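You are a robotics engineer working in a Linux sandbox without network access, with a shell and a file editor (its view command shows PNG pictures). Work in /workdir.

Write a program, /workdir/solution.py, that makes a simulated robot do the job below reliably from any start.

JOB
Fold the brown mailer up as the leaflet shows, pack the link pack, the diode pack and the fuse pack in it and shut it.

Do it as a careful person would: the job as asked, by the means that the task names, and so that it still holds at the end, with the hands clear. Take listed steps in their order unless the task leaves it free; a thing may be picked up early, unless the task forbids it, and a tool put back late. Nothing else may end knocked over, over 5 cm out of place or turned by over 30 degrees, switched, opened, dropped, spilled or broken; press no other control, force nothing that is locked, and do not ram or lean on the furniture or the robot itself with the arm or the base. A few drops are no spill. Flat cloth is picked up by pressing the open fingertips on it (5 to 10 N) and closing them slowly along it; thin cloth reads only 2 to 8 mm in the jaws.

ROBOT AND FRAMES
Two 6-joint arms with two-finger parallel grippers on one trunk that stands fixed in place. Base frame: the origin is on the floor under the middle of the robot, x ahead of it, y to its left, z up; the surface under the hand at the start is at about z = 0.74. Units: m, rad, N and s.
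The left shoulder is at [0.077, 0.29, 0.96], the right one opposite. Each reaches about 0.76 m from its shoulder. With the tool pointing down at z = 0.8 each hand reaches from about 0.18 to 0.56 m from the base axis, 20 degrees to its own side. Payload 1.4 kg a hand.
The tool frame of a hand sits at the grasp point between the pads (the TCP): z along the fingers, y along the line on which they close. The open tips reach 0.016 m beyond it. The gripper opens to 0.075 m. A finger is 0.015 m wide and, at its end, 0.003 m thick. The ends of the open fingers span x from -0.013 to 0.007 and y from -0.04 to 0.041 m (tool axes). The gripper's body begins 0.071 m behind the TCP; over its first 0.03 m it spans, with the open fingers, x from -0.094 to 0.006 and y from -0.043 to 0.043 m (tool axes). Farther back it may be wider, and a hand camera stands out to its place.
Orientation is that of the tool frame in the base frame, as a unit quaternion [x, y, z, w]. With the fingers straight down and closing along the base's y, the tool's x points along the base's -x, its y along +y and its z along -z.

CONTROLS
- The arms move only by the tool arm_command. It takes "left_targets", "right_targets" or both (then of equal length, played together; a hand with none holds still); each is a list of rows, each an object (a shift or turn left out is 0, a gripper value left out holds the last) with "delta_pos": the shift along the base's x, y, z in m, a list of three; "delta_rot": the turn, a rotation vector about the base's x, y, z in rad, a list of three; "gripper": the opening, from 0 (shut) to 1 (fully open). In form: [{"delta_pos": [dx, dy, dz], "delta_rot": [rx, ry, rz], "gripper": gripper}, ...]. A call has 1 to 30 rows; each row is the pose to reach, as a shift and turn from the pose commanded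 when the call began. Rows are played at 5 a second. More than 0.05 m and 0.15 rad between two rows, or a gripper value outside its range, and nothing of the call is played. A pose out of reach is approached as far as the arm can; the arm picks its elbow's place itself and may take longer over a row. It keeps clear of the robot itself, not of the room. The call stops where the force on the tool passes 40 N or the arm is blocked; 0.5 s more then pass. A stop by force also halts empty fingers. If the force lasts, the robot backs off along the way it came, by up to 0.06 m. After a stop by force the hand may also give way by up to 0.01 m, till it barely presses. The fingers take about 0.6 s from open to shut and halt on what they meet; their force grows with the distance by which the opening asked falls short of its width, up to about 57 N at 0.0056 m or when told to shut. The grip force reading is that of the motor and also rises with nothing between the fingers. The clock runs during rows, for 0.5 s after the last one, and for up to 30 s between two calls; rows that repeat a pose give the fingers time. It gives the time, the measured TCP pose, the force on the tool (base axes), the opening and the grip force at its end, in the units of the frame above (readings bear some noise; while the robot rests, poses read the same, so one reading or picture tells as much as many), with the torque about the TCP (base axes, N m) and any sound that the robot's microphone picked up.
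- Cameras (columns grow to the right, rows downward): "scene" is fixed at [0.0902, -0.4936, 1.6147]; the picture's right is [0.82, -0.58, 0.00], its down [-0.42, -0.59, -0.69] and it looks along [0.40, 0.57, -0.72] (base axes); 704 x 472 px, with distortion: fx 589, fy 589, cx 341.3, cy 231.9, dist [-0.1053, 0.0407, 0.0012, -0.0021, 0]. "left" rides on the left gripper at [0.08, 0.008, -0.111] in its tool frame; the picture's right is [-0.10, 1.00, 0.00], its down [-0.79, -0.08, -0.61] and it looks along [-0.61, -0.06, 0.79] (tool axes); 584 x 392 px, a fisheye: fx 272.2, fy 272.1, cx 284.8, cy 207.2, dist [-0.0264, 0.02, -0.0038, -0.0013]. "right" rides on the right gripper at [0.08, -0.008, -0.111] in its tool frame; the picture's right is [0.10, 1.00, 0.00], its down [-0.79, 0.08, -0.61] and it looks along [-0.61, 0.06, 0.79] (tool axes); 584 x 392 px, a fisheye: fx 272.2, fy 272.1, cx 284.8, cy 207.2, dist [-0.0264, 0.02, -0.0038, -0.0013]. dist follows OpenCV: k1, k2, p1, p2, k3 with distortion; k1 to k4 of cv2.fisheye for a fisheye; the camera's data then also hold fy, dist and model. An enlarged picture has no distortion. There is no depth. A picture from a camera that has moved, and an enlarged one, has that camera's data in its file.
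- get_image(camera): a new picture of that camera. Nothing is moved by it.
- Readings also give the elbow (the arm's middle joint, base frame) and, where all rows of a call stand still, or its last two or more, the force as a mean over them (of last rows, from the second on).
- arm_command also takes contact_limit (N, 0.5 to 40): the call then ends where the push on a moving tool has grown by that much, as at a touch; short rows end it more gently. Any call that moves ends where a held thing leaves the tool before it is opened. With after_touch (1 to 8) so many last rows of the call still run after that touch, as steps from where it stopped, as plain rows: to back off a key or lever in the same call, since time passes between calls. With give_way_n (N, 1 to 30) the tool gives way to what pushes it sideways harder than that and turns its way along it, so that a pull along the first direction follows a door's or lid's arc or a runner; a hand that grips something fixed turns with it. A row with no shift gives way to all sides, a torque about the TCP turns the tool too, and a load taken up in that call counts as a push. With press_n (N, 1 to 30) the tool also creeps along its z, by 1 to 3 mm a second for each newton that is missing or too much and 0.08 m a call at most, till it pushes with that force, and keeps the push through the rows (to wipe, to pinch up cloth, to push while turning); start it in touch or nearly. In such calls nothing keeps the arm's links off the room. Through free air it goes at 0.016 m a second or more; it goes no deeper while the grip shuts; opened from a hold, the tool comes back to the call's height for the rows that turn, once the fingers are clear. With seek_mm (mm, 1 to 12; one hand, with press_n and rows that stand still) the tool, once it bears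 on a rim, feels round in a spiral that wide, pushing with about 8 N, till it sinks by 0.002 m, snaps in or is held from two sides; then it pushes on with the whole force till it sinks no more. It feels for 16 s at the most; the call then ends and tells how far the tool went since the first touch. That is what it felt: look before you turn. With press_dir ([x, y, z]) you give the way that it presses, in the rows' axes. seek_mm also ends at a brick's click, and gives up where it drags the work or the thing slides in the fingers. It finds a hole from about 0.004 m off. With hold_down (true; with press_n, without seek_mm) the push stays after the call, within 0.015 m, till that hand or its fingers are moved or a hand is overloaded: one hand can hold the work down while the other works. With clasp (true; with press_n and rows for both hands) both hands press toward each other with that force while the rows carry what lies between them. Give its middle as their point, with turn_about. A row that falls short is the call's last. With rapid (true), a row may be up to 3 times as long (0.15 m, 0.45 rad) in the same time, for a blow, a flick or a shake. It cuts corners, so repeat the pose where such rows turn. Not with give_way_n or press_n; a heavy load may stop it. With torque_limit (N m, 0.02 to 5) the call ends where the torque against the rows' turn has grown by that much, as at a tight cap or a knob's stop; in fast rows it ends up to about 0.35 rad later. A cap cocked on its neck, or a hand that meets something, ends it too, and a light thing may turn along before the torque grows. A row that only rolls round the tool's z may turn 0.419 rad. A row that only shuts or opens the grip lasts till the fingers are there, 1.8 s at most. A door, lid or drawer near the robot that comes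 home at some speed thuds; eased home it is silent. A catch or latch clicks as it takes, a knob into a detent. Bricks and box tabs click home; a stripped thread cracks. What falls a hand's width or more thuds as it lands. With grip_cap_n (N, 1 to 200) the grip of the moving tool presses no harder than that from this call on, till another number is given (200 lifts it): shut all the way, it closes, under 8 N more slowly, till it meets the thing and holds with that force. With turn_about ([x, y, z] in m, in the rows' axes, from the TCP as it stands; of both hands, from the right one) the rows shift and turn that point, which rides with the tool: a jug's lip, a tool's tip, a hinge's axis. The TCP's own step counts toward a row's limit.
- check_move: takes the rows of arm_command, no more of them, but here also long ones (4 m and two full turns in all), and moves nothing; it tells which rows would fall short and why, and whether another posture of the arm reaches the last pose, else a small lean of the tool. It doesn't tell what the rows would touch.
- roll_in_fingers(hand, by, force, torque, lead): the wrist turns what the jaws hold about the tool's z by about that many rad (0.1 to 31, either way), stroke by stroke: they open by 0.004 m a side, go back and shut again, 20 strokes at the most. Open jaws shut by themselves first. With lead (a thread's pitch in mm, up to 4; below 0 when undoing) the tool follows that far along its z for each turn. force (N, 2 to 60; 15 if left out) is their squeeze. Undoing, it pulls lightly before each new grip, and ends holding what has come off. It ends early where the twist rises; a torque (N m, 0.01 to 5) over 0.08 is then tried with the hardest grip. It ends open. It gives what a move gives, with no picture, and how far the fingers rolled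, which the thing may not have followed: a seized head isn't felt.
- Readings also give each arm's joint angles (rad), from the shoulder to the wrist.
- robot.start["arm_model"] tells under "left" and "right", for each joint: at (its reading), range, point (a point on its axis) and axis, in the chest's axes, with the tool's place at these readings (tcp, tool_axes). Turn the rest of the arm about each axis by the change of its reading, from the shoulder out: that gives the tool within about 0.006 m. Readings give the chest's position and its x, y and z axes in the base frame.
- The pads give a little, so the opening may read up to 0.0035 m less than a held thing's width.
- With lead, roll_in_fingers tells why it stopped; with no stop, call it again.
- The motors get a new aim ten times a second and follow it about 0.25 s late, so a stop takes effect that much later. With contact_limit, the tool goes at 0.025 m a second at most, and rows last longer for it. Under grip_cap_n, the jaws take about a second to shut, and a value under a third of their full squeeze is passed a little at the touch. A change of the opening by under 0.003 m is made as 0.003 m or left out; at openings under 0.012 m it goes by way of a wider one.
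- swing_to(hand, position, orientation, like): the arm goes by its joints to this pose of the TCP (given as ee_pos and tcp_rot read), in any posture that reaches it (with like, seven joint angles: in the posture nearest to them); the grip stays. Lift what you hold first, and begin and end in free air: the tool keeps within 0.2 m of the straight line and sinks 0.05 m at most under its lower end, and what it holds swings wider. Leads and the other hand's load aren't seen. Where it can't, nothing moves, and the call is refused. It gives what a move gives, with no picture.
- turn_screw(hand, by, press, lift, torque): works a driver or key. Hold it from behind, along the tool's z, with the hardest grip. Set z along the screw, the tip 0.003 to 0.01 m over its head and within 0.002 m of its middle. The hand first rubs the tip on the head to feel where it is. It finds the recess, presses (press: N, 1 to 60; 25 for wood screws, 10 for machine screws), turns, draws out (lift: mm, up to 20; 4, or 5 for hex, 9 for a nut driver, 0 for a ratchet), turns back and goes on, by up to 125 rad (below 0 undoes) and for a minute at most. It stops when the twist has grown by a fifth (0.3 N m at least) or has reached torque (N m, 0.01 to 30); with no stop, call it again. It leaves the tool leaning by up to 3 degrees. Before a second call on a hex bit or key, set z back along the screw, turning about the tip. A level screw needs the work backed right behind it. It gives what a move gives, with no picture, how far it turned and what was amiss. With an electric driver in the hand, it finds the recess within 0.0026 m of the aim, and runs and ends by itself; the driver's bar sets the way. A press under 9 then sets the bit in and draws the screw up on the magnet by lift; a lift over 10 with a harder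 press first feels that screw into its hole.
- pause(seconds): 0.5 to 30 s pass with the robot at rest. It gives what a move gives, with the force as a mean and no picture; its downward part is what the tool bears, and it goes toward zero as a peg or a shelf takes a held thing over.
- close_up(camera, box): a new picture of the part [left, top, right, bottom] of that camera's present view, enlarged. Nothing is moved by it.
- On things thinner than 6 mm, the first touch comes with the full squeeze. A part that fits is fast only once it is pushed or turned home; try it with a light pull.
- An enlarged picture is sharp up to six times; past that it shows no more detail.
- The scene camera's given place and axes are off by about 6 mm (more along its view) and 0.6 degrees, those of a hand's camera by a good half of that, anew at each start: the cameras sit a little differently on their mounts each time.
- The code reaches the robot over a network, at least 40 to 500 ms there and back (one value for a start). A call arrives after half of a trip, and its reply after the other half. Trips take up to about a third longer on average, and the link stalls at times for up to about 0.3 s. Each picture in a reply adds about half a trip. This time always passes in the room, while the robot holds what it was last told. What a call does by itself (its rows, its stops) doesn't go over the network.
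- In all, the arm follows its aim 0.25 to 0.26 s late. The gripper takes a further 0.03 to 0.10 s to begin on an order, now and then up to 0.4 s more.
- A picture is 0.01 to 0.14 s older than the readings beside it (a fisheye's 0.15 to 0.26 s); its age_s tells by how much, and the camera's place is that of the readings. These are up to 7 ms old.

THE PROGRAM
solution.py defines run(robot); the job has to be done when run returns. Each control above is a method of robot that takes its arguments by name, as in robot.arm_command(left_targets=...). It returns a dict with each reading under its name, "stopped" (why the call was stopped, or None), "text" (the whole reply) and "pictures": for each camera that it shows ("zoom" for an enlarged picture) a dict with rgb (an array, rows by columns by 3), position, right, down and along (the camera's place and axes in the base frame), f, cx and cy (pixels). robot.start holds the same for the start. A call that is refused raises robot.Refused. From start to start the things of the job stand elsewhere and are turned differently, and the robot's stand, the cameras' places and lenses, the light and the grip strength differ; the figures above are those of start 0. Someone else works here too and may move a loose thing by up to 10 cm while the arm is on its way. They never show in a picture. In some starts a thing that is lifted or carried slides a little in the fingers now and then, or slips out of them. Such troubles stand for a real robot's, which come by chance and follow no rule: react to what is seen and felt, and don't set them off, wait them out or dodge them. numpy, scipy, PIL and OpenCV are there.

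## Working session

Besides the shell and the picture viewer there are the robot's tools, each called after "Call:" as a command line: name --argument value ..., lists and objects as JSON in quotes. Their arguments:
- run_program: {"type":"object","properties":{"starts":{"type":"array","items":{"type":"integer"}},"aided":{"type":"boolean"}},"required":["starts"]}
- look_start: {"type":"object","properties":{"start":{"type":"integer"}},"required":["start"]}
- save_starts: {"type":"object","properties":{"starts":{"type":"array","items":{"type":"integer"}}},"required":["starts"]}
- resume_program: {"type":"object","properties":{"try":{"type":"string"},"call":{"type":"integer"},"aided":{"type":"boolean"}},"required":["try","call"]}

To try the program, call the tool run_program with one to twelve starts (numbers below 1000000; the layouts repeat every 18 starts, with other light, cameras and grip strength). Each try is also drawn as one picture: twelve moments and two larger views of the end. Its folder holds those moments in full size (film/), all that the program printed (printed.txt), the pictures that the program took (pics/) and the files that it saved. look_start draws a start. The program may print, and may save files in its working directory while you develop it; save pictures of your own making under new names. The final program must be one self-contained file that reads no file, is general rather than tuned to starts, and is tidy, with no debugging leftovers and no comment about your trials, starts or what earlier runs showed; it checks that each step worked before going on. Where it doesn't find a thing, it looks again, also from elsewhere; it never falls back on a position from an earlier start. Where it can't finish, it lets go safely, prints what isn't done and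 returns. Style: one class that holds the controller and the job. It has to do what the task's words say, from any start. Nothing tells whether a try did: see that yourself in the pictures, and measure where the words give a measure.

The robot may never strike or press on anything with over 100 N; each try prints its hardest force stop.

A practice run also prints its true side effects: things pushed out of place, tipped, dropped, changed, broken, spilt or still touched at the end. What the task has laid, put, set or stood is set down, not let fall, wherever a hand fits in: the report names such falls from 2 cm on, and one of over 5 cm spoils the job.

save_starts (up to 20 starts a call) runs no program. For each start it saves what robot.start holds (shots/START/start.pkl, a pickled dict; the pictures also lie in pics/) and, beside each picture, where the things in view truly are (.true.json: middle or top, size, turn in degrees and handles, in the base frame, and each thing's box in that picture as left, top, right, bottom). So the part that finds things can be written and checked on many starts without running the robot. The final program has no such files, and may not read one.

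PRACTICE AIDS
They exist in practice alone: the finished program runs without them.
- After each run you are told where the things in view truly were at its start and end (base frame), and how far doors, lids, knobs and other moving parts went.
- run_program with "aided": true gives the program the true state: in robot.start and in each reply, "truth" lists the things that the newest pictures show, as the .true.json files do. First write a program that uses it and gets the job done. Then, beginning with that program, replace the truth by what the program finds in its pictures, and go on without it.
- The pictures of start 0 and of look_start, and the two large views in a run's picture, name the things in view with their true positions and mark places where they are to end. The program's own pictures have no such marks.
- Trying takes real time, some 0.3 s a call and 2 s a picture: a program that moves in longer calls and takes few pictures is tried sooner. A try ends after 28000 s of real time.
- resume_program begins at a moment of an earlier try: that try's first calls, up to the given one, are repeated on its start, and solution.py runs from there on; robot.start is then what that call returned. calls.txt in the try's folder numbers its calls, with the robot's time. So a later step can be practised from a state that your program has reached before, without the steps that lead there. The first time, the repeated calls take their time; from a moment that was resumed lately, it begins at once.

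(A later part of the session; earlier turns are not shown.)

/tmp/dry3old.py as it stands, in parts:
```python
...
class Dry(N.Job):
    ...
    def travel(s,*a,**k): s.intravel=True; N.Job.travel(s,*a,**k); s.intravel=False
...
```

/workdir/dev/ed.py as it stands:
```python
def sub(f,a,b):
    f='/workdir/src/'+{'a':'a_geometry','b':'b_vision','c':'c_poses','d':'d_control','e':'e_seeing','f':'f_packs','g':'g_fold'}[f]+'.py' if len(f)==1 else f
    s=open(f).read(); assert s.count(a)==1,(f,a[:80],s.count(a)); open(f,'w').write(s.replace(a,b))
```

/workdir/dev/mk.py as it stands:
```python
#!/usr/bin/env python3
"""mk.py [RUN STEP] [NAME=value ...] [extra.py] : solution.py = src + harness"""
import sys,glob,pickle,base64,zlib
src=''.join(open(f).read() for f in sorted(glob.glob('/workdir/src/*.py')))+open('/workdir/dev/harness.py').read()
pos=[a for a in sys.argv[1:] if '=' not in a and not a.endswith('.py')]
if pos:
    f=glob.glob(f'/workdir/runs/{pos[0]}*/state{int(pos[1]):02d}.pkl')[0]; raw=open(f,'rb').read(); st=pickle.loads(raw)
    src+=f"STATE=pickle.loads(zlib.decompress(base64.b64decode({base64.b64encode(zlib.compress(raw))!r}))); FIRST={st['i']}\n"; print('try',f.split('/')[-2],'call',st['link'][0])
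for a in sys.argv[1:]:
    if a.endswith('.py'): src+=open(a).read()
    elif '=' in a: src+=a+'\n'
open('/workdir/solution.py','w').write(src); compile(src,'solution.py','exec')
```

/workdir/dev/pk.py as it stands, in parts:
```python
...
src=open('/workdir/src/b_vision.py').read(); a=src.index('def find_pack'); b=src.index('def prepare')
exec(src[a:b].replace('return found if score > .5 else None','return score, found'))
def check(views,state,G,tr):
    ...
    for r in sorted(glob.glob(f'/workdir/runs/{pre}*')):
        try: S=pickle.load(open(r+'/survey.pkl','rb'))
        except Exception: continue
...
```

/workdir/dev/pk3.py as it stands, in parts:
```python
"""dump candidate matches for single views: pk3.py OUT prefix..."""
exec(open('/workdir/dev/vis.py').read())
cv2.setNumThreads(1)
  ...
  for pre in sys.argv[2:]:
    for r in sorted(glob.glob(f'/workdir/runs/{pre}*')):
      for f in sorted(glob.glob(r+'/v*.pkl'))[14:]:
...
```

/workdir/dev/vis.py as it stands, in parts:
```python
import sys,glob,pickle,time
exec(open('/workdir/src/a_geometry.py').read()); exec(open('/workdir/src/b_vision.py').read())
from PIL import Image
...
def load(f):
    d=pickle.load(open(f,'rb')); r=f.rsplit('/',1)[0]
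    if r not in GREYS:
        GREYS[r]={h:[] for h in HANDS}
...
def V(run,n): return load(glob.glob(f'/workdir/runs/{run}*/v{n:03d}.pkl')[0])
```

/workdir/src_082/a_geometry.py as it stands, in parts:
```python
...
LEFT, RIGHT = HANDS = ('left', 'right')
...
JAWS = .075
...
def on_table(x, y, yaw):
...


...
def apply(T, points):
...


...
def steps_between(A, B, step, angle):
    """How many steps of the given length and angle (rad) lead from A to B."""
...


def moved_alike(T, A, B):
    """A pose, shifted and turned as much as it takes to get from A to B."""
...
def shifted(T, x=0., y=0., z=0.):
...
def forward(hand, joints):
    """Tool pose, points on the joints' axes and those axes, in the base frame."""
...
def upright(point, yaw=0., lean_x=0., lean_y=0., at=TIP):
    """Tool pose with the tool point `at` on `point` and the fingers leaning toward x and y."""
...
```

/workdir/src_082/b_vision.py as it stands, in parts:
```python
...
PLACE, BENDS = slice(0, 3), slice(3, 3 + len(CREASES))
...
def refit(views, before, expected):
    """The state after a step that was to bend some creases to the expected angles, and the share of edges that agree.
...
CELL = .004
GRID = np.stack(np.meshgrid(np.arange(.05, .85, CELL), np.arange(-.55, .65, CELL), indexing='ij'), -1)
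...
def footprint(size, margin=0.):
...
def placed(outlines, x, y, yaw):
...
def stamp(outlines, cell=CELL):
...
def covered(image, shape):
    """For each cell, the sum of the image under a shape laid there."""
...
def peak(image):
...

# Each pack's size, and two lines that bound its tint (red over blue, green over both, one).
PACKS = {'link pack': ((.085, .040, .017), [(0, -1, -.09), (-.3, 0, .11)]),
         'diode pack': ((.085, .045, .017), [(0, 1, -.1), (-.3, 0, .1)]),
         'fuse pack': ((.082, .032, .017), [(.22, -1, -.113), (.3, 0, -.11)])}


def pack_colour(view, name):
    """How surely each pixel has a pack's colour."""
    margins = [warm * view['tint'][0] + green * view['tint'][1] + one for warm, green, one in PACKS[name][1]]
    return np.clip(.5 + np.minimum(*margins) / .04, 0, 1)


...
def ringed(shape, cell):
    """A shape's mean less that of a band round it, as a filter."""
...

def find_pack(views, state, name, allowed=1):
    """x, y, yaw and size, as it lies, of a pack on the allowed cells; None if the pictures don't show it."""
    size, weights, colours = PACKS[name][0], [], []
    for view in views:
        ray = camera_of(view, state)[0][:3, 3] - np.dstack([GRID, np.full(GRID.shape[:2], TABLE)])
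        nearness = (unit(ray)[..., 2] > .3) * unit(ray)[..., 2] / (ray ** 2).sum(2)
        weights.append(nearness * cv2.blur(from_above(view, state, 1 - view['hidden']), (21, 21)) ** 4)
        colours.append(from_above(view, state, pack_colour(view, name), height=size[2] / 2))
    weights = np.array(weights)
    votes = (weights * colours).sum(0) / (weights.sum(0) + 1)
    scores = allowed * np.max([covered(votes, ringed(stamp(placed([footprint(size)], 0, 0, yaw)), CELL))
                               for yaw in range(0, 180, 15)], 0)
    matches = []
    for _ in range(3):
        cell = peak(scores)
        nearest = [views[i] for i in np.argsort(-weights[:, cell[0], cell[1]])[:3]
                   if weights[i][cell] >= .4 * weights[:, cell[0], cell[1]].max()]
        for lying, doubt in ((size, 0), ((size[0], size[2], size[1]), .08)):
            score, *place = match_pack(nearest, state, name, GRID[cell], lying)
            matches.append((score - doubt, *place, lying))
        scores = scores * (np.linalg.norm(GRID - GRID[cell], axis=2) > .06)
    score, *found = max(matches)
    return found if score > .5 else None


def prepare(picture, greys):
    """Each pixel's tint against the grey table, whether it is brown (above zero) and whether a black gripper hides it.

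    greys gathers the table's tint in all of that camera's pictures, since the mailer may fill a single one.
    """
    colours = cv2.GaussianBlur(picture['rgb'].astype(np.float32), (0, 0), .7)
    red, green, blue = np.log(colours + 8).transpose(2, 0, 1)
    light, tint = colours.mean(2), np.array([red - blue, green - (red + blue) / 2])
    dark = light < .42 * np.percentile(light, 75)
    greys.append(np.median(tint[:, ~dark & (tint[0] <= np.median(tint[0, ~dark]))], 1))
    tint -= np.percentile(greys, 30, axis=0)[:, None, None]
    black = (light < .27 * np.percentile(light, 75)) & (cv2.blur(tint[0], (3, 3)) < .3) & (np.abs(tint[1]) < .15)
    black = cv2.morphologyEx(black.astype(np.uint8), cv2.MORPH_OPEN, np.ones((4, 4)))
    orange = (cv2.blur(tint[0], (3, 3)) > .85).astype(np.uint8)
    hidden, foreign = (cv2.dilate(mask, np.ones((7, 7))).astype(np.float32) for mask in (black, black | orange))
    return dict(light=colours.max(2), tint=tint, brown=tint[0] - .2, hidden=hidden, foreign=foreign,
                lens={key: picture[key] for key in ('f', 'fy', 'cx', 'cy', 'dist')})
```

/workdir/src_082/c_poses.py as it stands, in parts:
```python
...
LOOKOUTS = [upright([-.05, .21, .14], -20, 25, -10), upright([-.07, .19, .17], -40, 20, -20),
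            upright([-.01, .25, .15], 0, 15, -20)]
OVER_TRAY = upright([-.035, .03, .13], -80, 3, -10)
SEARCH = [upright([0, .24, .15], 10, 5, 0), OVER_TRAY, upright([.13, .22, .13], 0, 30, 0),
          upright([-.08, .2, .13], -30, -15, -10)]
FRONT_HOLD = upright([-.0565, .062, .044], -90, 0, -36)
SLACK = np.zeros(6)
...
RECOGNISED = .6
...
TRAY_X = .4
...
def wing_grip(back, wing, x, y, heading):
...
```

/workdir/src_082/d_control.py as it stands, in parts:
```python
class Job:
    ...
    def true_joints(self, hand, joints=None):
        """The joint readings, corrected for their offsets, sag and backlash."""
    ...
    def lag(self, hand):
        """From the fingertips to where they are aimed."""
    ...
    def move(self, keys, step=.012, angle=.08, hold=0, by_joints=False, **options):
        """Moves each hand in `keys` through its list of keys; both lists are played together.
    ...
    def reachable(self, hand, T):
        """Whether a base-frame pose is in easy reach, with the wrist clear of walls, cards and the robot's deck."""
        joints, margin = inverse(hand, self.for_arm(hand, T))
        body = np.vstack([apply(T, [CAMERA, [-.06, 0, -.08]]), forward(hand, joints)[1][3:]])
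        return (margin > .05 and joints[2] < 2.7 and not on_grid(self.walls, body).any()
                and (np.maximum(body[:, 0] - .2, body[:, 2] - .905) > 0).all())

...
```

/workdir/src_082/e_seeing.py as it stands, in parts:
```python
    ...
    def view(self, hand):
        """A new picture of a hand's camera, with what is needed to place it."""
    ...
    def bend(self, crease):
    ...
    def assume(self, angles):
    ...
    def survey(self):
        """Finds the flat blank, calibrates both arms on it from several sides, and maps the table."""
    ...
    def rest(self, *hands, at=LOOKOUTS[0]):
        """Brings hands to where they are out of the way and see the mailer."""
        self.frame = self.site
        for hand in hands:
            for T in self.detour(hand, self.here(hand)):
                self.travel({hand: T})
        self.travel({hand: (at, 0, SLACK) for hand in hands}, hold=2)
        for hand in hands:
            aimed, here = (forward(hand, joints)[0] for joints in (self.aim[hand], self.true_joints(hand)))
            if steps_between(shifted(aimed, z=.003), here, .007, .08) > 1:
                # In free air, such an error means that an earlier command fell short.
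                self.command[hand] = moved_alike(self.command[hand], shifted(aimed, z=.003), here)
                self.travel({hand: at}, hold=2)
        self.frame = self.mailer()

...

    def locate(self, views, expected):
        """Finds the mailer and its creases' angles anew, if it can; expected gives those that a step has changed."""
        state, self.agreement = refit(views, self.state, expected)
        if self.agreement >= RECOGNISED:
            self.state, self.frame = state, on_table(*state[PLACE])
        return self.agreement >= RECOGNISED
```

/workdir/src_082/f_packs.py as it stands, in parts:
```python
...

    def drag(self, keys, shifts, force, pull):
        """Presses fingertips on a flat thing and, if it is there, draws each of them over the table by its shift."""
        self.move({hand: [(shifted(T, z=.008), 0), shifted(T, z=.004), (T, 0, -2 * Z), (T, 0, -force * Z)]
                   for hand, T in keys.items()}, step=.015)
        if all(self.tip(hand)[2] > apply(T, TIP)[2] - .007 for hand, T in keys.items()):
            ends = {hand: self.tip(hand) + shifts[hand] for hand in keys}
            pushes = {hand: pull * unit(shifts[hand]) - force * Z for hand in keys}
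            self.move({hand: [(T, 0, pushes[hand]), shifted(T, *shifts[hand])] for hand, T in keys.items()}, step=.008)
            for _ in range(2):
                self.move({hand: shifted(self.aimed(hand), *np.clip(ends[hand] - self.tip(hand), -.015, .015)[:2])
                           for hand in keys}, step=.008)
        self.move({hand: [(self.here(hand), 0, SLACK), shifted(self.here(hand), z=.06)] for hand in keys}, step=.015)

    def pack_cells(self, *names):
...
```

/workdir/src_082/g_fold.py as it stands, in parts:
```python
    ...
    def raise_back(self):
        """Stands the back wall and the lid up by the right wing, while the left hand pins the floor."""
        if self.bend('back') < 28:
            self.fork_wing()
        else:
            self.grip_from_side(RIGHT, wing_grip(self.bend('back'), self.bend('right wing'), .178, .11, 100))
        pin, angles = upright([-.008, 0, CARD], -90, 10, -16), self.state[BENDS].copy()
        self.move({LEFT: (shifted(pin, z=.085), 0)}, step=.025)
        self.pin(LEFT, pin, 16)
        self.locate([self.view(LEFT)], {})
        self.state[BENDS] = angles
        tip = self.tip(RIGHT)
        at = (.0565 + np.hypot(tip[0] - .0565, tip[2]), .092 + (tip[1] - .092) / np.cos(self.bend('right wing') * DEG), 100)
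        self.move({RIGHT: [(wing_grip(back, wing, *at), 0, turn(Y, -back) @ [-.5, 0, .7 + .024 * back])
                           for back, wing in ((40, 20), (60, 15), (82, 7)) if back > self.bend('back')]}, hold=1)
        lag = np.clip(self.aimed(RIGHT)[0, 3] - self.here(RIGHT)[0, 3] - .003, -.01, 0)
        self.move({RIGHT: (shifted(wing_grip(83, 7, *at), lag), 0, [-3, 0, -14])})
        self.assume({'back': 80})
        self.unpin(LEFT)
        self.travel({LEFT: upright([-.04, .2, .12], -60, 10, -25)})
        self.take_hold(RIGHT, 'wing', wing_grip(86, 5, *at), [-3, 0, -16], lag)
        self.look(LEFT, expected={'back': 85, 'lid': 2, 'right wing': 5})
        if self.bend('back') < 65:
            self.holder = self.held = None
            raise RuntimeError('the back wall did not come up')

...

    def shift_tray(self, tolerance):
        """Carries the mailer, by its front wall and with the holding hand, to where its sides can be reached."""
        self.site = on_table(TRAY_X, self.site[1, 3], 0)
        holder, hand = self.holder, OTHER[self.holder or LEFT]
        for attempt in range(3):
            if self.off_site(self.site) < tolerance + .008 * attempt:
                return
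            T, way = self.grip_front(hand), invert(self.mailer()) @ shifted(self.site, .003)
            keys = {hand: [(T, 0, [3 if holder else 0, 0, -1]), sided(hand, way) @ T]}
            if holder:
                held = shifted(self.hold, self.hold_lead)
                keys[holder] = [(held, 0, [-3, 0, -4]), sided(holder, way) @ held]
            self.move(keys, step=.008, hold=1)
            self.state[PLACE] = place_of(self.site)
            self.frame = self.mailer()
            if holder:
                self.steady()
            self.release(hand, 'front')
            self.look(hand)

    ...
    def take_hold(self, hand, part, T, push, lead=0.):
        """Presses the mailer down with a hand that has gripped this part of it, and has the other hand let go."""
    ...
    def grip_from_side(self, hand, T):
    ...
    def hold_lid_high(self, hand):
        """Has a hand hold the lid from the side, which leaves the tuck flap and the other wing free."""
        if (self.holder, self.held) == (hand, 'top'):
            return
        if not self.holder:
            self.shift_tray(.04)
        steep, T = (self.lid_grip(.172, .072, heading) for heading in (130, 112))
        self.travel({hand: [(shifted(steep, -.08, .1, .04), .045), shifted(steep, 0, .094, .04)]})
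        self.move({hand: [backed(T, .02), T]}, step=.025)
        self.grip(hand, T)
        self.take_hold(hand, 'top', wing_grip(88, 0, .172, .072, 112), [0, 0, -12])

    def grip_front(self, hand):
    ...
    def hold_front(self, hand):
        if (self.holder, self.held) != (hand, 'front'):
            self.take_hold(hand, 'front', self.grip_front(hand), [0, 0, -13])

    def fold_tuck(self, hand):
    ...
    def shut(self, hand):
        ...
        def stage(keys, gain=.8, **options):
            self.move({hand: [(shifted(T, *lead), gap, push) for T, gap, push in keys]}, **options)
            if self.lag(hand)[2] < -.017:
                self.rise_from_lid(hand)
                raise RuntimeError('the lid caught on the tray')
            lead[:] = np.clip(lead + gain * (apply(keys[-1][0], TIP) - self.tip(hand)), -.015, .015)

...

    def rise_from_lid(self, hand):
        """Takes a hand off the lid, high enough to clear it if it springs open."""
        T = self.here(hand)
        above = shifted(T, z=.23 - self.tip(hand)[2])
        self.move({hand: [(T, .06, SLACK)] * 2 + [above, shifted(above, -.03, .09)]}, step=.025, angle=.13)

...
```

View /workdir/pics/m1.png

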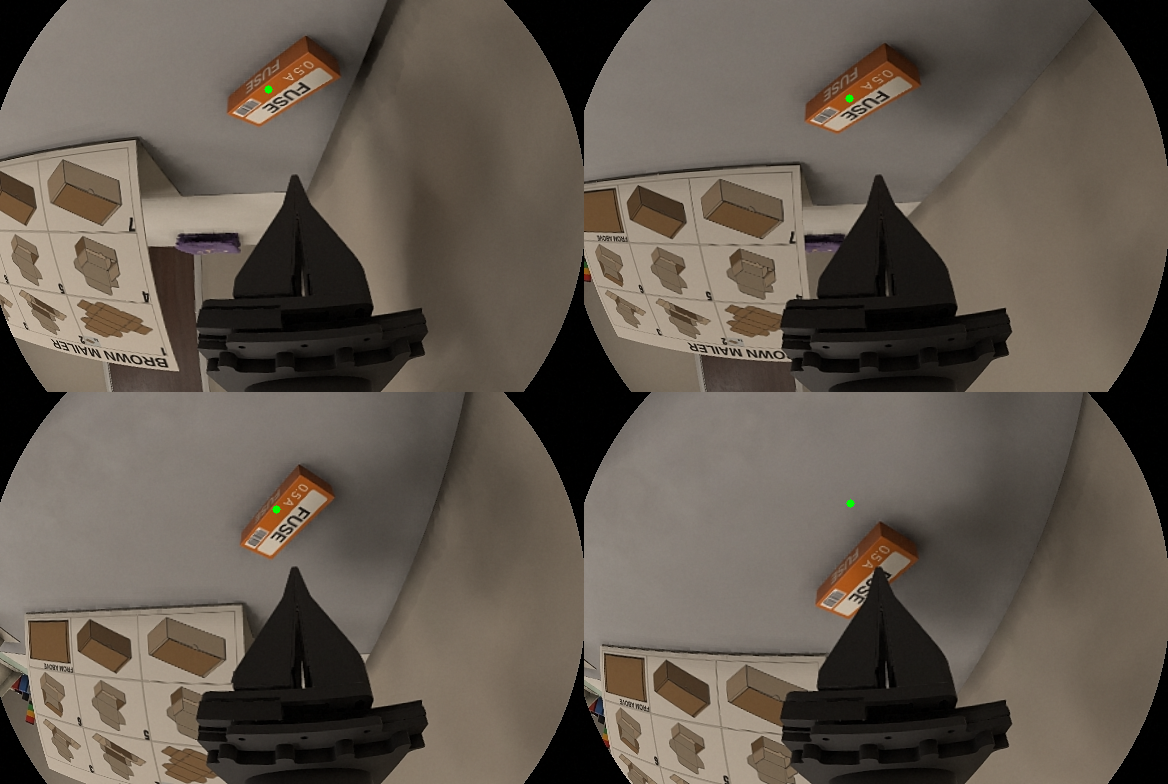

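```bash
cd /workdir; cat > /tmp/e.py <<'E'
exec(open('/workdir/dev/ed.py').read())
sub('b','''# Each pack's size, and two lines that bound its tint (red over blue, green over both, one).
PACKS = {'link pack': ((.085, .040, .017), [(0, -1, -.09), (-.3, 0, .11)]),
         'diode pack': ((.085, .045, .017), [(0, 1, -.1), (-.3, 0, .1)]),
         'fuse pack': ((.082, .032, .017), [(.22, -1, -.113), (.3, 0, -.11)])}
''','''# Each pack's size, and the planes that bound its colour (red over blue, green over both, brightness, one).
PACKS = {'link pack': ((.085, .040, .017), [(0, -1, 0, -.09), (-.3, 0, 0, .11)]),
         'diode pack': ((.085, .045, .017), [(0, 1, 0, -.1), (-.3, 0, 0, .1)]),
         'fuse pack': ((.082, .032, .017), [(.22, -1, 0, -.113), (.3, 0, 0, -.11), (0, 0, .3, -.11)])}
''')
sub('b','''    margins = [warm * view['tint'][0] + green * view['tint'][1] + one for warm, green, one in PACKS[name][1]]
    return np.clip(.5 + np.minimum(*margins) / .04, 0, 1)
''','''    channels = (*view['tint'], view['light'] / np.percentile(view['light'], 75), 1)
    margins = [sum(k * channel for k, channel in zip(plane, channels)) for plane in PACKS[name][1]]
    return np.clip(.5 + np.min(margins, 0) / .04, 0, 1)
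''')
sub('b','''def find_pack(views, state, name, allowed=1):
    """x, y, yaw and size, as it lies, of a pack on the allowed cells; None if the pictures don't show it."""''','''def find_pack(views, state, name):
    """x, y, yaw and size, as it lies, of a pack; None if the pictures don't show it."""''')
sub('b','''    scores = allowed * np.max([covered(votes, ringed(stamp(placed([footprint(size)], 0, 0, yaw)), CELL))
                               for yaw in range(0, 180, 15)], 0)
    matches = []
    for _ in range(3):
        cell = peak(scores)
''','''    scores = np.max([covered(votes, ringed(stamp(placed([footprint(size)], 0, 0, yaw)), CELL))
                     for yaw in range(0, 180, 15)], 0)
    matches = [(0,)]
    for _ in range(3):
        cell = peak(scores)
        if scores[cell] < .15:
            break
''')
sub('c','''SEARCH = [upright([0, .24, .15], 10, 5, 0), OVER_TRAY, upright([.13, .22, .13], 0, 30, 0),
          upright([-.08, .2, .13], -30, -15, -10)]''','''SEARCH = [upright([0, .24, .15], 10, 5, 0), LOOKOUTS[0], OVER_TRAY, upright([.13, .22, .13], 0, 30, 0),
          upright([-.08, .2, .13], -30, -15, -10)]''')
sub('d','''margin > .05 and joints[2] < 2.7 and''','''margin > .05 and .7 < joints[2] < 2.7 and''')
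sub('e','''            aimed, here = (forward(hand, joints)[0] for joints in (self.aim[hand], self.true_joints(hand)))
            if steps_between(shifted(aimed, z=.003), here, .007, .08) > 1:
                # In free air, such an error means that an earlier command fell short.
                self.command[hand] = moved_alike(self.command[hand], shifted(aimed, z=.003), here)
                self.travel({hand: at}, hold=2)
''','''            for tolerance in (.007, .003):
                aimed, here = (forward(hand, joints)[0] for joints in (self.aim[hand], self.true_joints(hand)))
                if steps_between(shifted(aimed, z=.003), here, tolerance, .08) < 1:
                    break
                # In free air, such an error means that an earlier command fell short.
                self.command[hand] = moved_alike(self.command[hand], shifted(aimed, z=.003), here)
                self.travel({hand: [shifted(at, .02, .01, .04), at]}, hold=2)
''')
sub('e','''    def locate(self, views, expected):
        """Finds the mailer and its creases' angles anew, if it can; expected gives those that a step has changed."""
        state, self.agreement = refit(views, self.state, expected)
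        if self.agreement >= RECOGNISED:
            self.state, self.frame = state, on_table(*state[PLACE])
        return self.agreement >= RECOGNISED
''','''    def locate(self, views, expected, enough=RECOGNISED):
        """Finds the mailer and its creases' angles anew, if it can; expected gives those that a step has changed."""
        state, self.agreement = refit(views, self.state, expected)
        if self.agreement >= enough:
            self.state, self.frame = state, on_table(*state[PLACE])
        return self.agreement >= enough
''')
sub('e','''        self.move({hand: [(self.here(hand), 0, SLACK), shifted(self.here(hand), z=.06)] for hand in keys}, step=.015)
''','''        self.move({hand: [(self.here(hand), 0, SLACK), shifted(self.here(hand), z=.06)] for hand in keys}, .015, hold=3)
''') if 'def drag' in open('/workdir/src/e_seeing.py').read() else sub('f','''        self.move({hand: [(self.here(hand), 0, SLACK), shifted(self.here(hand), z=.06)] for hand in keys}, step=.015)
''','''        self.move({hand: [(self.here(hand), 0, SLACK), shifted(self.here(hand), z=.06)] for hand in keys}, .015, hold=3)
''')
sub('g','''        else:
            self.grip_from_side(RIGHT, wing_grip(self.bend('back'), self.bend('right wing'), .178, .11, 100))
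''','''        else:
            self.shift_tray(.03, self.site[0, 3])
            self.grip_from_side(RIGHT, wing_grip(self.bend('back'), self.bend('right wing'), .178, .11, 100))
''')
sub('g','''        self.locate([self.view(LEFT)], {})
        self.state[BENDS] = angles
''','''        # From so near, few edges show, and the hands hide many of those.
        self.locate([self.view(LEFT)], {}, .45)
        self.state[BENDS] = angles
''')
sub('g','''    def shift_tray(self, tolerance):
        """Carries the mailer, by its front wall and with the holding hand, to where its sides can be reached."""
        self.site = on_table(TRAY_X, self.site[1, 3], 0)
''','''    def shift_tray(self, tolerance, x=TRAY_X):
        """Carries the mailer, by its front wall and with the holding hand, to where its sides can be reached."""
        self.site = on_table(x, self.site[1, 3], 0)
''')
sub('g','''        if (self.holder, self.held) != (hand, 'front'):
            self.take_hold(hand, 'front', self.grip_front(hand), [0, 0, -13])
''','''        if not self.holder:
            self.shift_tray(.04)
        if (self.holder, self.held) != (hand, 'front'):
            self.take_hold(hand, 'front', self.grip_front(hand), [0, 0, -13])
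''')
sub('g','''            if self.lag(hand)[2] < -.017:
                self.rise_from_lid(hand)
''','''            if self.lag(hand)[2] < -.021:
                self.rise_from_lid(hand, JAWS)
''')
sub('g','''        self.rise_from_lid(hand)
        self.assume({'tuck': 88''','''        self.rise_from_lid(hand, .06)
        self.assume({'tuck': 88''')
sub('g','''    def rise_from_lid(self, hand):''','''    def rise_from_lid(self, hand, gap):''')
sub('g','''[(T, .06, SLACK)] * 2 + [above''','''[(T, gap, SLACK)] * 4 + [above''')
E
python3 /tmp/e.py; cat dev/ed.py; diff -r src src_082 | grep -c '^[<>]'
cat > /tmp/sv.py <<'E'
exec(open('/workdir/dev/vis.py').read())
cv2.setNumThreads(1)
src=open('/workdir/src/b_vision.py').read(); a=src.index('def find_pack'); b=src.index('def prepare')
exec(src[a:b].replace('return found if score > .5 else None','return score, found').replace('matches = [(0,)]','matches = [(0,)]; global CO; CO=[]').replace("        if scores[cell] < .15","        CO.append((round(float(scores[cell]),2),GRID[cell]))\n        if scores[cell] < .15"))
for pre in sys.argv[1:]:
  for r in sorted(glob.glob(f'/workdir/runs/{pre}*')):
    S=pickle.load(open(r+'/survey.pkl','rb')); vs=[load(f) for f in sorted(glob.glob(r+'/v*.pkl'))[:14]]; txt=r[-12:]
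    for n in PACKS:
        s,f=find_pack(vs,S['state'],n); t=vs[-1]['truth'].get(n); p=apply(S['G'],t['centre'])
        txt+=f" | {n[:4]} {s:.2f} "+(f"{1000*np.hypot(*(np.array(f[:2])-p[:2])):.0f}mm " if f else 'NONE ')+' '.join(f"{c}{'*'*int(np.linalg.norm(g-p[:2])<.03)}" for c,g in CO)
    print(txt,flush=True)
E
(OMP_NUM_THREADS=1 python3 /tmp/sv.py 081 > /tmp/s1 2>&1 &); OMP_NUM_THREADS=1 python3 /tmp/sv.py 082; sleep 5; cat /tmp/s1
```

```text
def sub(f,a,b):
    f='/workdir/src/'+{'a':'a_geometry','b':'b_vision','c':'c_poses','d':'d_control','e':'e_seeing','f':'f_packs','g':'g_fold'}[f]+'.py' if len(f)==1 else f
    s=open(f).read(); assert s.count(a)==1,(f,a[:80],s.count(a)); open(f,'w').write(s.replace(a,b))
65
082_start108 | link 0.84 2mm 0.41* 0.29 0.27 | diod 0.88 2mm 0.49* 0.23 0.09 | fuse 0.88 2mm 0.41* 0.19 0.13
082_start114 | link 0.92 2mm 0.37* 0.26 0.26 | diod 0.83 2mm 0.45* 0.2 0.14 | fuse 0.74 1mm 0.42* 0.14
082_start115 | link 0.84 2mm 0.35* 0.3 0.27 | diod 0.70 1mm 0.41* 0.21 0.19 | fuse 0.87 2mm 0.44* 0.13
082_start116 | link 0.90 3mm 0.37 0.35* 0.32 | diod 0.83 4mm 0.46* 0.24 0.1 | fuse 0.92 4mm 0.32* 0.09
082_start118 | link 0.92 2mm 0.43* 0.33 0.31 | diod 0.81 0mm 0.46* 0.2 0.15 | fuse 0.86 1mm 0.33* 0.15 0.14
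082_start119 | link 0.87 1mm 0.48* 0.32 0.29 | diod 0.90 1mm 0.41* 0.14 | fuse 0.80 2mm 0.41* 0.22 0.11
082_start120 | link 0.95 1mm 0.35* 0.29 0.23 | diod 0.85 1mm 0.5* 0.12 | fuse 0.90 3mm 0.47* 0.19 0.19
082_start121 | link 0.89 2mm 0.42* 0.34 0.33 | diod 0.91 2mm 0.55* 0.23 0.11 | fuse 0.91 5mm 0.65* 0.11
082_start122 | link 0.80 2mm 0.38* 0.32 0.31 | diod 0.82 0mm 0.54* 0.23 0.12 | fuse 0.86 1mm 0.65* 0.14
082_start123 | link 0.84 1mm 0.38* 0.34 0.28 | diod 0.92 2mm 0.62* 0.11 | fuse 0.78 3mm 0.54* 0.09
082_start124 | link 0.88 1mm 0.51* 0.33 0.32 | diod 0.77 2mm 0.39* 0.15 | fuse 0.89 5mm 0.37* 0.16 0.13
082_start125 | link 0.88 1mm 0.37* 0.34 0.3 | diod 0.78 3mm 0.45* 0.23 0.11 | fuse 0.91 3mm 0.65* 0.08
/081_start73 | link 0.85 2mm 0.68* 0.38 0.32 | diod 0.87 2mm 0.37* 0.18 0.08 | fuse 0.90 5mm 0.33* 0.1
/081_start74 | link 0.84 4mm 0.43* 0.3 0.29 | diod 0.88 4mm 0.49* 0.13 | fuse 0.84 3mm 0.64* 0.13
/081_start75 | link 0.90 2mm 0.52* 0.33 0.31 | diod 0.84 2mm 0.43* 0.12 | fuse 0.79 1mm 0.57* 0.08
/081_start76 | link 0.91 2mm 0.51* 0.36 0.3 | diod 0.85 1mm 0.41* 0.18 0.12 | fuse 0.67 1mm 0.42* 0.08
/081_start77 | link 0.91 3mm 0.34* 0.33 0.28 | diod 0.97 4mm 0.42* 0.23 0.11 | fuse 0.87 2mm 0.52* 0.14
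/081_start78 | link 0.60 11mm 0.35* 0.26 0.26 | diod 0.90 2mm 0.43* 0.19 0.15 | fuse 0.83 3mm 0.42* 0.17 0.12
/081_start79 | link 0.93 2mm 0.36* 0.3 0.28 | diod 0.77 1mm 0.4* 0.21 0.19 | fuse 0.90 3mm 0.45* 0.15 0.11
/081_start81 | link 0.88 0mm 0.41* 0.35 0.31 | diod 0.82 2mm 0.4* 0.18 0.08 | fuse 0.87 3mm 0.35* 0.13
/081_start82 | link 0.92 1mm 0.43* 0.32 0.31 | diod 0.69 0mm 0.47* 0.21 0.16 | fuse 0.87 2mm 0.32* 0.14
/081_start84 | link 0.90 2mm 0.35 0.3 0.23 | diod 0.84 1mm 0.5* 0.12 | fuse 0.91 2mm 0.48* 0.19 0.19
/081_start85 | link 0.82 2mm 0.44* 0.31 0.31 | diod 0.90 2mm 0.54* 0.22 0.13 | fuse 0.89 6mm 0.67* 0.11
/081_start89 | link 0.94 2mm 0.36* 0.36 0.3 | diod 0.89 4mm 0.46* 0.22 0.11 | fuse 0.93 1mm 0.66* 0.08
```

```bash
cd /workdir; python3 - <<'E'
exec(open('/workdir/dev/ed.py').read())
sub('b','''    matches = [(0,)]
    for _ in range(3):''','''    matches = [(0,)]
    for _ in range(5):''')
E
cat > /tmp/sv2.py <<'E'
exec(open('/workdir/dev/vis.py').read())
cv2.setNumThreads(1)
R=pickle.load(open(sys.argv[1],'rb')); good=0
for r in R:
    k=max(r['c'],key=lambda k:k['s']-.08*k['side'])
    if k['s']<.45: continue
    v=V(r['run'].strip('/'),r['n']); f=find_pack([v],v['state'],r['name']); was=k['err'] if k['s']-.08*k['side']>.5 else None
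    now=f and np.hypot(f[0]-r['p'][0],f[1]-r['p'][1]); good+=bool(f and now<.015)
    if (f and now>.045) or (was is not None and was<.015 and not (f and now<.015)): print(r['run'],r['n'],r['hand'][0],r['name'],'was',was and round(was*1000),'now',now and round(now*1000),f"d{k['dist']:.2f} coarse{k['coarse']:.2f}",f and np.round(f[:2],2),flush=True)
print('good',good)
E
(OMP_NUM_THREADS=1 python3 /tmp/sv2.py /tmp/pa.pkl > /tmp/s1 2>&1 &); OMP_NUM_THREADS=1 python3 /tmp/sv2.py /tmp/pb.pkl; sleep 8; cat /tmp/s1
```

```text
/081_start73 16 l link pack was 9 now None d0.64 coarse0.10 None
good 186
082_start121 64 l fuse pack was 99 now 99 d0.27 coarse0.33 [0.72 0.27]
082_start114 19 r fuse pack was 5 now None d0.57 coarse0.01 None
good 170
```

```bash
cd /workdir; timeout 300 python3 dev/dry3.py 3 2>&1 | tail -5; rm -rf src_083; cp -r src src_083; python3 dev/mk.py; python3 -c "import ast;ast.parse(open('solution.py').read())"
```

```text
  !! pack the fuse pack call 168 deck left -0.855 
  !! pack the fuse pack call 169 deck left -0.08 
  !! fold the tuck flap call 178 ERROR the left hand cannot reach that far 0 
  !! fold the right wing call 178 ERROR the left hand cannot reach that far 0 
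t 533 calls 213
```

```bash
cd /workdir; cat dev/dry3.py | head -70; timeout 300 python3 dev/dry3.py 3 2>&1 | tail -25
```

```text
"""dry3.py LAYOUT [x y [trayx]] : dry run of src/*.py with stubbed vision"""
import glob,pickle
exec(open('/workdir/dev/dry2.py').read().split("\nif __name__")[0])
ns={}; exec(''.join(open(f).read() for f in sorted(glob.glob('/workdir/src/*.py'))),ns); N=type('N',(),{k:staticmethod(v) if callable(v) and not isinstance(v,type) else v for k,v in ns.items() if not k.startswith('__')})
import os; ELSEWHERE=os.environ.get('ELSE')
class Dry(N.Job):
    def __init__(s,f,place=None): s.f=f; s.aims=[]; s.opening={h:1 for h in HANDS}; s.fixed=place; s.rec=[]; s.fakegap=None; N.Job.__init__(s,f)
    def servo_pose(s,h,q,w): s.aims.append((h,q)); s.rec.append((s.f.step,h,q,w)); return N.Job.servo_pose(s,h,q,w)
    def play(s,rows,options):
        A=[]; it=iter(s.aims)
        for row in rows:
            for h,(T,g) in row.items():
                if g is not None: s.opening[h]=min(1,g/.075)
                a=next(it,None)
                if a: A.append((*a,s.opening[h]))
        s.aims=[]; fr=s.frame; s.frame=s.mailer(); quick=len(A)>0 and getattr(s,'intravel',False)
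        s.f.look(s,A[::2]+A[1::2][-1:] if len(rows[0])==1 else A,{c:s.bend(c) for c in N.CREASES} if quick else None); s.frame=fr
        N.Job.play(s,rows,options); s.clicked=True
    def travel(s,*a,**k): s.intravel=True; N.Job.travel(s,*a,**k); s.intravel=False
    def gap(s,h): return s.fakegap or (.064 if s.f.step.startswith('lift') else .009 if s.f.step.endswith('side') and h!=s.holder else .002)
    def is_held(s): return True
    def rest(s,*hands,at=N.LOOKOUTS[0]): s.frame=s.site; [s.travel({h:T}) for h in hands for T in s.detour(h,s.here(h))]; s.travel({h:(at,0,N.SLACK) for h in hands},hold=2); s.frame=s.mailer()
    def view(s,h): return None
    def locate(s,views,expected):
        for c,a in expected.items(): s.state[N.BENDS][N.CREASES.index(c)]=a[0] if isinstance(a,tuple) else a
        s.frame=s.mailer(); s.nloc=getattr(s,'nloc',0)+1
        return not(ELSEWHERE and s.nloc%3 and sys._getframe(1).f_code.co_name=='look')
    def recover(s,e): raise
    def survey(s):
        T={t['name']:t for t in s.f.truth}; m=T['brown mailer']; s.state[N.PLACE]=[*m['centre'][:2],m['yaw']+90]
        for x,y,z,*t in N.SURVEY: N.Job.travel(s,{h:(N.upright([x,y,z],*t),0) for h in HANDS})
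        s.true={n:[*T[n]['centre'][:2],T[n]['yaw'],N.PACKS[n][0]] for n in N.PACKS}; s.packs=dict(s.true); ns['find_pack']=lambda v,st,n,*a:s.true[n]
        G=N.GRID; y0=m['centre'][1]; s.obstacles=((G[...,0]<.2)|(G[...,1]>y0+.39)|((G[...,0]>max(.63,m['centre'][0]+.305))&(abs(G[...,1]-y0)<.2))|((G[...,1]<y0-.345)&(G[...,0]>.27)&(G[...,0]<.56)&(G[...,1]>y0-.36))|((G[...,1]<y0-.42)&(G[...,0]>.62))).astype(np.float32)
        s.walls=N.grown(cv2.erode(s.obstacles*(G[...,0]>.25),np.ones((11,11))),.06)
        if s.fixed:
            s.state[N.PLACE]=[*s.fixed[:2],0]; s.frame=s.site=s.mailer(); s.walls*=0
            for n,p in zip(N.PACKS,((.45,-.25),(.4,-.27),(.45,.33))): s.packs[n]=s.true[n]=[*p,0,N.PACKS[n][0]]
    def clear_site(s):
        if not s.fixed: N.Job.clear_site(s); print('  site',s.site[:2,3].round(3))
    def slide(s,name,hand,press,shift):
        print('  slide',name,np.round(s.true[name][:3],2),np.round(shift,3),hand,'lean',round(np.degrees(np.arccos(-press[2,2])))); N.Job.slide(s,name,hand,press,shift)
        s.packs[name]=s.true[name]=[s.true[name][0]+shift[0],s.true[name][1]+shift[1],*s.true[name][2:]]
    def carry(s,hand,name,T):
        s.fakegap=s.packs[name][3][1]; N.Job.carry(s,hand,name,T); s.fakegap=None; s.packs[name]=s.true[name]=[*ap(s.mailer(),[.007,N.SLOTS[name],0])[:2],0,N.PACKS[name][0]]
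    def withdraw(s,h): raise
    def wait(s,t):
        if t==1: raise
        N.Job.wait(s,t)
def dry(n,place=None,quiet=False,only=None):
    f=Fake2(n,quiet); j=Dry(f,place)
    if place and len(place)>2: ns['TRAY_X']=place[2]
    for name,goal,step,*a in j.steps():
        f.step=name
        if only and not only(name,j): continue
        try: step(*a)
        except (RuntimeError,TypeError) as e: f.say('ERROR '+str(e),0)
    return f,j
if __name__=='__main__':
    f,j=dry(int(sys.argv[1]),[float(a) for a in sys.argv[2:]]); print('t',round(f.t),'calls',f.calls); pickle.dump(j.rec,open('/tmp/rec.pkl','wb'))
  !! fold the left front ear call 112 ERROR Dry.locate() takes 3 positional arguments but 4 were given 0 
  !! roll in the left side call 112 near left fw -5.25 row 1/12
  !! roll in the left side call 122 ERROR Dry.locate() takes 3 positional arguments but 4 were given 0 
  !! roll in the right side call 122 near left fw -5.25 row 1/12
  !! roll in the right side call 132 ERROR Dry.locate() takes 3 positional arguments but 4 were given 0 
  slide link pack [  0.26  -0.22 149.  ] [ 0.072 -0.032] right lean 10
  !! pack the link pack call 132 near right rlw -1.88 row 0/7
  !! pack the link pack call 145 gap 0.242 
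  !! pack the link pack call 146 gap 0.433 
  !! pack the link pack call 147 gap 0.433 
  !! pack the link pack call 148 gap 1.08 
  !! pack the link pack call 149 gap 0.557 
  !! pack the link pack call 150 gap 13.2 
  !! pack the diode pack call 156 gap 1.52 
  !! pack the diode pack call 157 gap 0.579 
  !! pack the diode pack call 158 gap 1.24 
  !! pack the diode pack call 159 gap 0.474 
  !! pack the diode pack call 160 gap 1.02 
  !! pack the diode pack call 161 gap 13.2 
  !! pack the fuse pack call 161 near left fw -2.43 row 0/6
  !! pack the fuse pack call 168 deck left -0.855 
  !! pack the fuse pack call 169 deck left -0.08 
  !! fold the tuck flap call 178 ERROR the left hand cannot reach that far 0 
  !! fold the right wing call 178 ERROR the left hand cannot reach that far 0 
t 533 calls 213
```

```bash
cd /workdir; sed -i 's/def locate(s,views,expected):/def locate(s,views,expected,enough=0):/' dev/dry3.py; for l in 3 13 5; do timeout 300 python3 dev/dry3.py $l 2>&1 | tail -8; done
```

```text
  slide fuse pack [  0.44   0.3  -44.  ] [ 0.056 -0.016] left lean 10
  slide link pack [  0.27  -0.22 149.  ] [-0.016  0.   ] right lean 10
  site [0.352 0.035]
  !! raise the front wall call 60 table left -3.87 row 3/7
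  slide link pack [  0.26  -0.22 149.  ] [ 0.072 -0.008] right lean 10
t 727 calls 285
  slide diode pack [ 0.66 -0.19 40.  ] [-0.04  -0.088] right lean 38
  site [0.376 0.055]
  !! raise the front wall call 50 table left -6.84 row 3/7
  !! fold the right back ear call 72 table right -3.37 row 0/6
t 697 calls 268
  slide diode pack [ 0.58 -0.18 30.  ] [ 0.016 -0.024] right lean 20
  slide link pack [ 0.4 -0.2 27. ] [ 0.    -0.048] right lean 10
  site [0.348 0.09 ]
  !! bring the blank call 20 deck right -11.6 
  !! bring the blank call 21 deck right -11.5 
  !! fold the right back ear call 79 table right -3.54 row 0/6
  slide fuse pack [ 0.56  0.37 45.  ] [0.    0.008] left lean 20
t 721 calls 279
```

Call:
run_program --starts '[127,128,129,130,131,132,133,135,136,138,139,143]' --aided true

```text
start 127: the program ran to its end; ended at 818 s after 408 calls; force stops 0; side effects: none; picture: runs/083_start127/film.png
truly, at the start (base frame, m): brown mailer middle [0.272, -0.003, 0.741], turned -69.0 degrees; link pack middle [0.581, -0.307, 0.748], turned -126.0 degrees; brown mailer inside top [0.276, -0.001, 0.743], turned -69.0 degrees; diode pack middle [0.511, -0.189, 0.748], turned 24.0 degrees; fuse pack middle [0.488, 0.261, 0.748], turned 121.0 degrees; two-stud strip middle [0.26, -0.455, 0.745], turned -5.0 degrees; three-stud strip middle [0.3, -0.4, 0.745], turned 1.0 degrees; orange riser middle [0.35, -0.45, 0.745], turned -86.0 degrees; brown mailer left outer wall middle [0.224, 0.124, 0.741], turned to -0.0 degrees (shut 90.0, open 0.0); brown mailer left back ear middle [0.31, 0.145, 0.741], turned to 0.0 degrees (shut 90.0, open 0.0); four-stud strip middle [0.28, -0.35, 0.745], turned -3.0 degrees; brown mailer left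 wall top middle [0.212, 0.158, 0.741], turned to 0.0 degrees (shut 90.0, open 0.0); brown mailer back wall middle [0.356, 0.029, 0.741], turned to -0.0 degrees (shut 90.0, open 0.0); brown mailer left front ear middle [0.146, 0.083, 0.741], turned to -0.0 degrees (shut 90.0, open 0.0); brown mailer left inner wall middle [0.199, 0.191, 0.741], turned to 0.0 degrees (shut 90.0, open 0.0); brown mailer front wall middle [0.189, -0.034, 0.741], turned to 0.0 degrees (shut 90.0, open 0.0)
truly, at the end (base frame, m): brown mailer right wall top middle [0.42, -0.061, 0.807], turned to 86.4 degrees (shut 90.0, open 0.0); brown mailer left wall top middle [0.412, 0.14, 0.807], turned to 90.1 degrees (shut 90.0, open 0.0); brown mailer right outer wall middle [0.42, -0.064, 0.774], turned to 89.6 degrees (shut 90.0, open 0.0); brown mailer right lid wing middle [0.421, -0.052, 0.78], turned to 90.7 degrees (shut 90.0, open 0.0); brown mailer left outer wall middle [0.412, 0.143, 0.774], turned to 89.6 degrees (shut 90.0, open 0.0); brown mailer right inner wall middle [0.42, -0.057, 0.775], turned to 93.0 degrees (shut 90.0, open 0.0); brown mailer left inner wall middle [0.412, 0.136, 0.775], turned to 89.3 degrees (shut 90.0, open 0.0); brown mailer left lid wing middle [0.413, 0.129, 0.78], turned to 95.1 degrees (shut 90.0, open 0.0); brown mailer lid middle [0.416, 0.04, 0.804], turned to 91.3 degrees (shut 90.0, open 0.0); brown mailer front wall middle [0.359, 0.037, 0.774], turned to 89.2 degrees (shut 90.0, open 0.0); brown mailer tuck flap middle [0.362, 0.037, 0.773], turned to 88.3 degrees (shut 90.0, open 0.0); four-stud strip middle [0.28, -0.35, 0.745], turned -3.0 degrees; five-stud strip middle [0.45, -0.365, 0.745], turned 2.0 degrees; three-stud strip middle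 [0.3, -0.4, 0.745], turned 1.0 degrees; orange riser middle [0.35, -0.45, 0.745], turned -86.0 degrees; orange riser middle [0.44, -0.44, 0.745], turned -95.0 degrees
truly, parts that move: brown mailer left outer wall turns from 90 (shut) to 0 (open) degrees: -0 at the start, -0.1 to 90.4 on the way, 89.6 at the end; brown mailer left back ear turns from 90 (shut) to 0 (open) degrees: 0 at the start, -0.1 to 153.6 on the way, 89.5 at the end; brown mailer left wall top turns from 90 (shut) to 0 (open) degrees: 0 at the start, -0.3 to 91.8 on the way, 90.1 at the end; brown mailer back wall turns from 90 (shut) to 0 (open) degrees: -0 at the start, -0.1 to 91.2 on the way, 91.2 at the end; brown mailer left front ear turns from 90 (shut) to 0 (open) degrees: -0 at the start, -24.7 to 149.5 on the way, 89.5 at the end; brown mailer left inner wall turns from 90 (shut) to 0 (open) degrees: 0 at the start, 0 to 138.9 on the way, 89.3 at the end; brown mailer front wall turns from 90 (shut) to 0 (open) degrees: 0 at the start, 0 to 145.4 on the way, 89.2 at the end; brown mailer right outer wall turns from 90 (shut) to 0 (open) degrees: -0 at the start, -0.1 to 90.4 on the way, 89.6 at the end
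END shut the lid 408 818  box(0,-0)-1 front=89 lid=91 lbe=90 lo=90 lt=90 li=89 lw=95 ro=90 rt=86 ri=93 rw=91

start 128: the program ran to its end; ended at 918 s after 420 calls; force stops 0; side effects: none; picture: runs/083_start128/film.png
truly, at the start (base frame, m): brown mailer middle [0.419, 0.091, 0.741], turned -120.0 degrees; link pack middle [0.435, -0.182, 0.748], turned 157.0 degrees; brown mailer inside top [0.422, 0.089, 0.743], turned -120.0 degrees; diode pack middle [0.638, -0.166, 0.748], turned 0.0 degrees; fuse pack middle [0.706, 0.369, 0.748], turned -11.0 degrees; brown mailer front wall middle [0.342, 0.134, 0.741], turned to 0.0 degrees (shut 90.0, open 0.0); brown mailer left front ear middle [0.404, 0.243, 0.741], turned to -0.0 degrees (shut 90.0, open 0.0); brown mailer right inner wall middle [0.317, -0.09, 0.741], turned to 0.0 degrees (shut 90.0, open 0.0); brown mailer right wall top middle [0.334, -0.059, 0.741], turned to 0.0 degrees (shut 90.0, open 0.0); brown mailer right outer wall middle [0.352, -0.028, 0.741], turned to -0.0 degrees (shut 90.0, open 0.0); brown mailer left outer wall middle [0.486, 0.209, 0.741], turned to -0.0 degrees (shut 90.0, open 0.0); brown mailer right back ear middle [0.433, -0.061, 0.741], turned to 0.0 degrees (shut 90.0, open 0.0); brown mailer left wall top middle [0.504, 0.24, 0.741], turned to 0.0 degrees (shut 90.0, open 0.0); brown mailer right front ear middle [0.281, 0.025, 0.741], turned to -0.0 degrees (shut 90.0, open 0.0); four-stud strip middle [0.38, -0.25, 0.745], turned -3.0 degrees; brown mailer left inner wall middle [0.521, 0.271, 0.741], turned to 0.0 degrees (shut 90.0, open 0.0)
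truly, at the end (base frame, m): brown mailer right wall top middle [0.384, -0.014, 0.807], turned to 89.9 degrees (shut 90.0, open 0.0); brown mailer left wall top middle [0.374, 0.186, 0.807], turned to 89.2 degrees (shut 90.0, open 0.0); brown mailer right outer wall middle [0.384, -0.018, 0.774], turned to 89.6 degrees (shut 90.0, open 0.0); brown mailer left outer wall middle [0.374, 0.189, 0.774], turned to 89.6 degrees (shut 90.0, open 0.0); brown mailer right inner wall middle [0.384, -0.011, 0.775], turned to 89.4 degrees (shut 90.0, open 0.0); brown mailer right lid wing middle [0.384, -0.005, 0.78], turned to 92.9 degrees (shut 90.0, open 0.0); brown mailer left lid wing middle [0.376, 0.177, 0.78], turned to 91.4 degrees (shut 90.0, open 0.0); brown mailer left inner wall middle [0.375, 0.182, 0.775], turned to 90.2 degrees (shut 90.0, open 0.0); four-stud strip middle [0.38, -0.25, 0.745], turned -3.0 degrees; brown mailer lid middle [0.379, 0.086, 0.804], turned to 91.2 degrees (shut 90.0, open 0.0); three-stud strip middle [0.4, -0.3, 0.745], turned 1.0 degrees; brown mailer front wall middle [0.322, 0.083, 0.774], turned to 89.3 degrees (shut 90.0, open 0.0); brown mailer tuck flap middle [0.325, 0.083, 0.773], turned to 88.4 degrees (shut 90.0, open 0.0); two-stud strip middle [0.36, -0.355, 0.745], turned -5.0 degrees; orange riser middle [0.45, -0.35, 0.745], turned -86.0 degrees; five-stud strip middle [0.55, -0.265, 0.745], turned 2.0 degrees
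truly, parts that move: brown mailer front wall turns from 90 (shut) to 0 (open) degrees: 0 at the start, 0 to 146.6 on the way, 89.3 at the end; brown mailer left front ear turns from 90 (shut) to 0 (open) degrees: -0 at the start, -27.9 to 150 on the way, 89.5 at the end; brown mailer right inner wall turns from 90 (shut) to 0 (open) degrees: 0 at the start, 0 to 137.7 on the way, 89.4 at the end; brown mailer right wall top turns from 90 (shut) to 0 (open) degrees: 0 at the start, -0.9 to 90.9 on the way, 89.9 at the end; brown mailer right outer wall turns from 90 (shut) to 0 (open) degrees: -0 at the start, -0.1 to 90.5 on the way, 89.6 at the end; brown mailer left outer wall turns from 90 (shut) to 0 (open) degrees: -0 at the start, -0.1 to 90.4 on the way, 89.6 at the end; brown mailer right back ear turns from 90 (shut) to 0 (open) degrees: 0 at the start, 0 to 156.9 on the way, 89.5 at the end; brown mailer left wall top turns from 90 (shut) to 0 (open) degrees: 0 at the start, -0.5 to 90.8 on the way, 89.2 at the end
END shut the lid 420 917  box(-2,-2)1 lbe=90 lo=90 lt=89 li=90 lw=91 rfe=90 rbe=90 ro=90 rt=90 ri=89 rw=93

start 129: the program ran to its end; ended at 888 s after 415 calls; force stops 0; side effects: none; picture: runs/083_start129/film.png
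truly, at the start (base frame, m): brown mailer middle [0.341, 0.039, 0.741], turned -76.0 degrees; link pack middle [0.271, -0.219, 0.748], turned 149.0 degrees; brown mailer inside top [0.345, 0.04, 0.743], turned -76.0 degrees; diode pack middle [0.598, -0.239, 0.748], turned 1.0 degrees; fuse pack middle [0.443, 0.302, 0.748], turned -44.0 degrees; brown mailer right inner wall middle [0.392, -0.162, 0.741], turned to 0.0 degrees (shut 90.0, open 0.0); brown mailer right wall top middle [0.383, -0.128, 0.741], turned to 0.0 degrees (shut 90.0, open 0.0); brown mailer right outer wall middle [0.374, -0.093, 0.741], turned to -0.0 degrees (shut 90.0, open 0.0); four-stud strip middle [0.33, -0.3, 0.745], turned -3.0 degrees; brown mailer right front ear middle [0.287, -0.104, 0.741], turned to -0.0 degrees (shut 90.0, open 0.0); brown mailer left front ear middle [0.225, 0.138, 0.741], turned to -0.0 degrees (shut 90.0, open 0.0); brown mailer front wall middle [0.255, 0.017, 0.741], turned to 0.0 degrees (shut 90.0, open 0.0); brown mailer right back ear middle [0.457, -0.061, 0.741], turned to 0.0 degrees (shut 90.0, open 0.0); three-stud strip middle [0.35, -0.35, 0.745], turned 1.0 degrees; brown mailer left outer wall middle [0.308, 0.17, 0.741], turned to -0.0 degrees (shut 90.0, open 0.0); five-stud strip middle [0.5, -0.315, 0.745], turned 2.0 degrees
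truly, at the end (base frame, m): brown mailer middle [0.393, 0.05, 0.741], turned -87.0 degrees; brown mailer right wall top middle [0.398, -0.05, 0.807], turned to 86.5 degrees (shut 90.0, open 0.0); brown mailer left wall top middle [0.388, 0.15, 0.807], turned to 86.9 degrees (shut 90.0, open 0.0); brown mailer right outer wall middle [0.399, -0.053, 0.774], turned to 89.6 degrees (shut 90.0, open 0.0); brown mailer right lid wing middle [0.399, -0.042, 0.78], turned to 89.1 degrees (shut 90.0, open 0.0); brown mailer left outer wall middle [0.387, 0.153, 0.774], turned to 89.6 degrees (shut 90.0, open 0.0); brown mailer right inner wall middle [0.398, -0.046, 0.775], turned to 92.8 degrees (shut 90.0, open 0.0); brown mailer left inner wall middle [0.388, 0.146, 0.775], turned to 92.4 degrees (shut 90.0, open 0.0); four-stud strip middle [0.33, -0.3, 0.745], turned -3.0 degrees; brown mailer lid middle [0.393, 0.05, 0.804], turned to 91.3 degrees (shut 90.0, open 0.0); brown mailer front wall middle [0.336, 0.047, 0.774], turned to 89.3 degrees (shut 90.0, open 0.0); brown mailer tuck flap middle [0.339, 0.047, 0.773], turned to 88.3 degrees (shut 90.0, open 0.0); three-stud strip middle [0.35, -0.35, 0.745], turned 1.0 degrees; brown mailer back wall middle [0.449, 0.053, 0.774], turned to 91.1 degrees (shut 90.0, open 0.0); five-stud strip middle [0.5, -0.315, 0.745], turned 2.0 degrees; two-stud strip middle [0.31, -0.405, 0.745], turned -5.0 degrees
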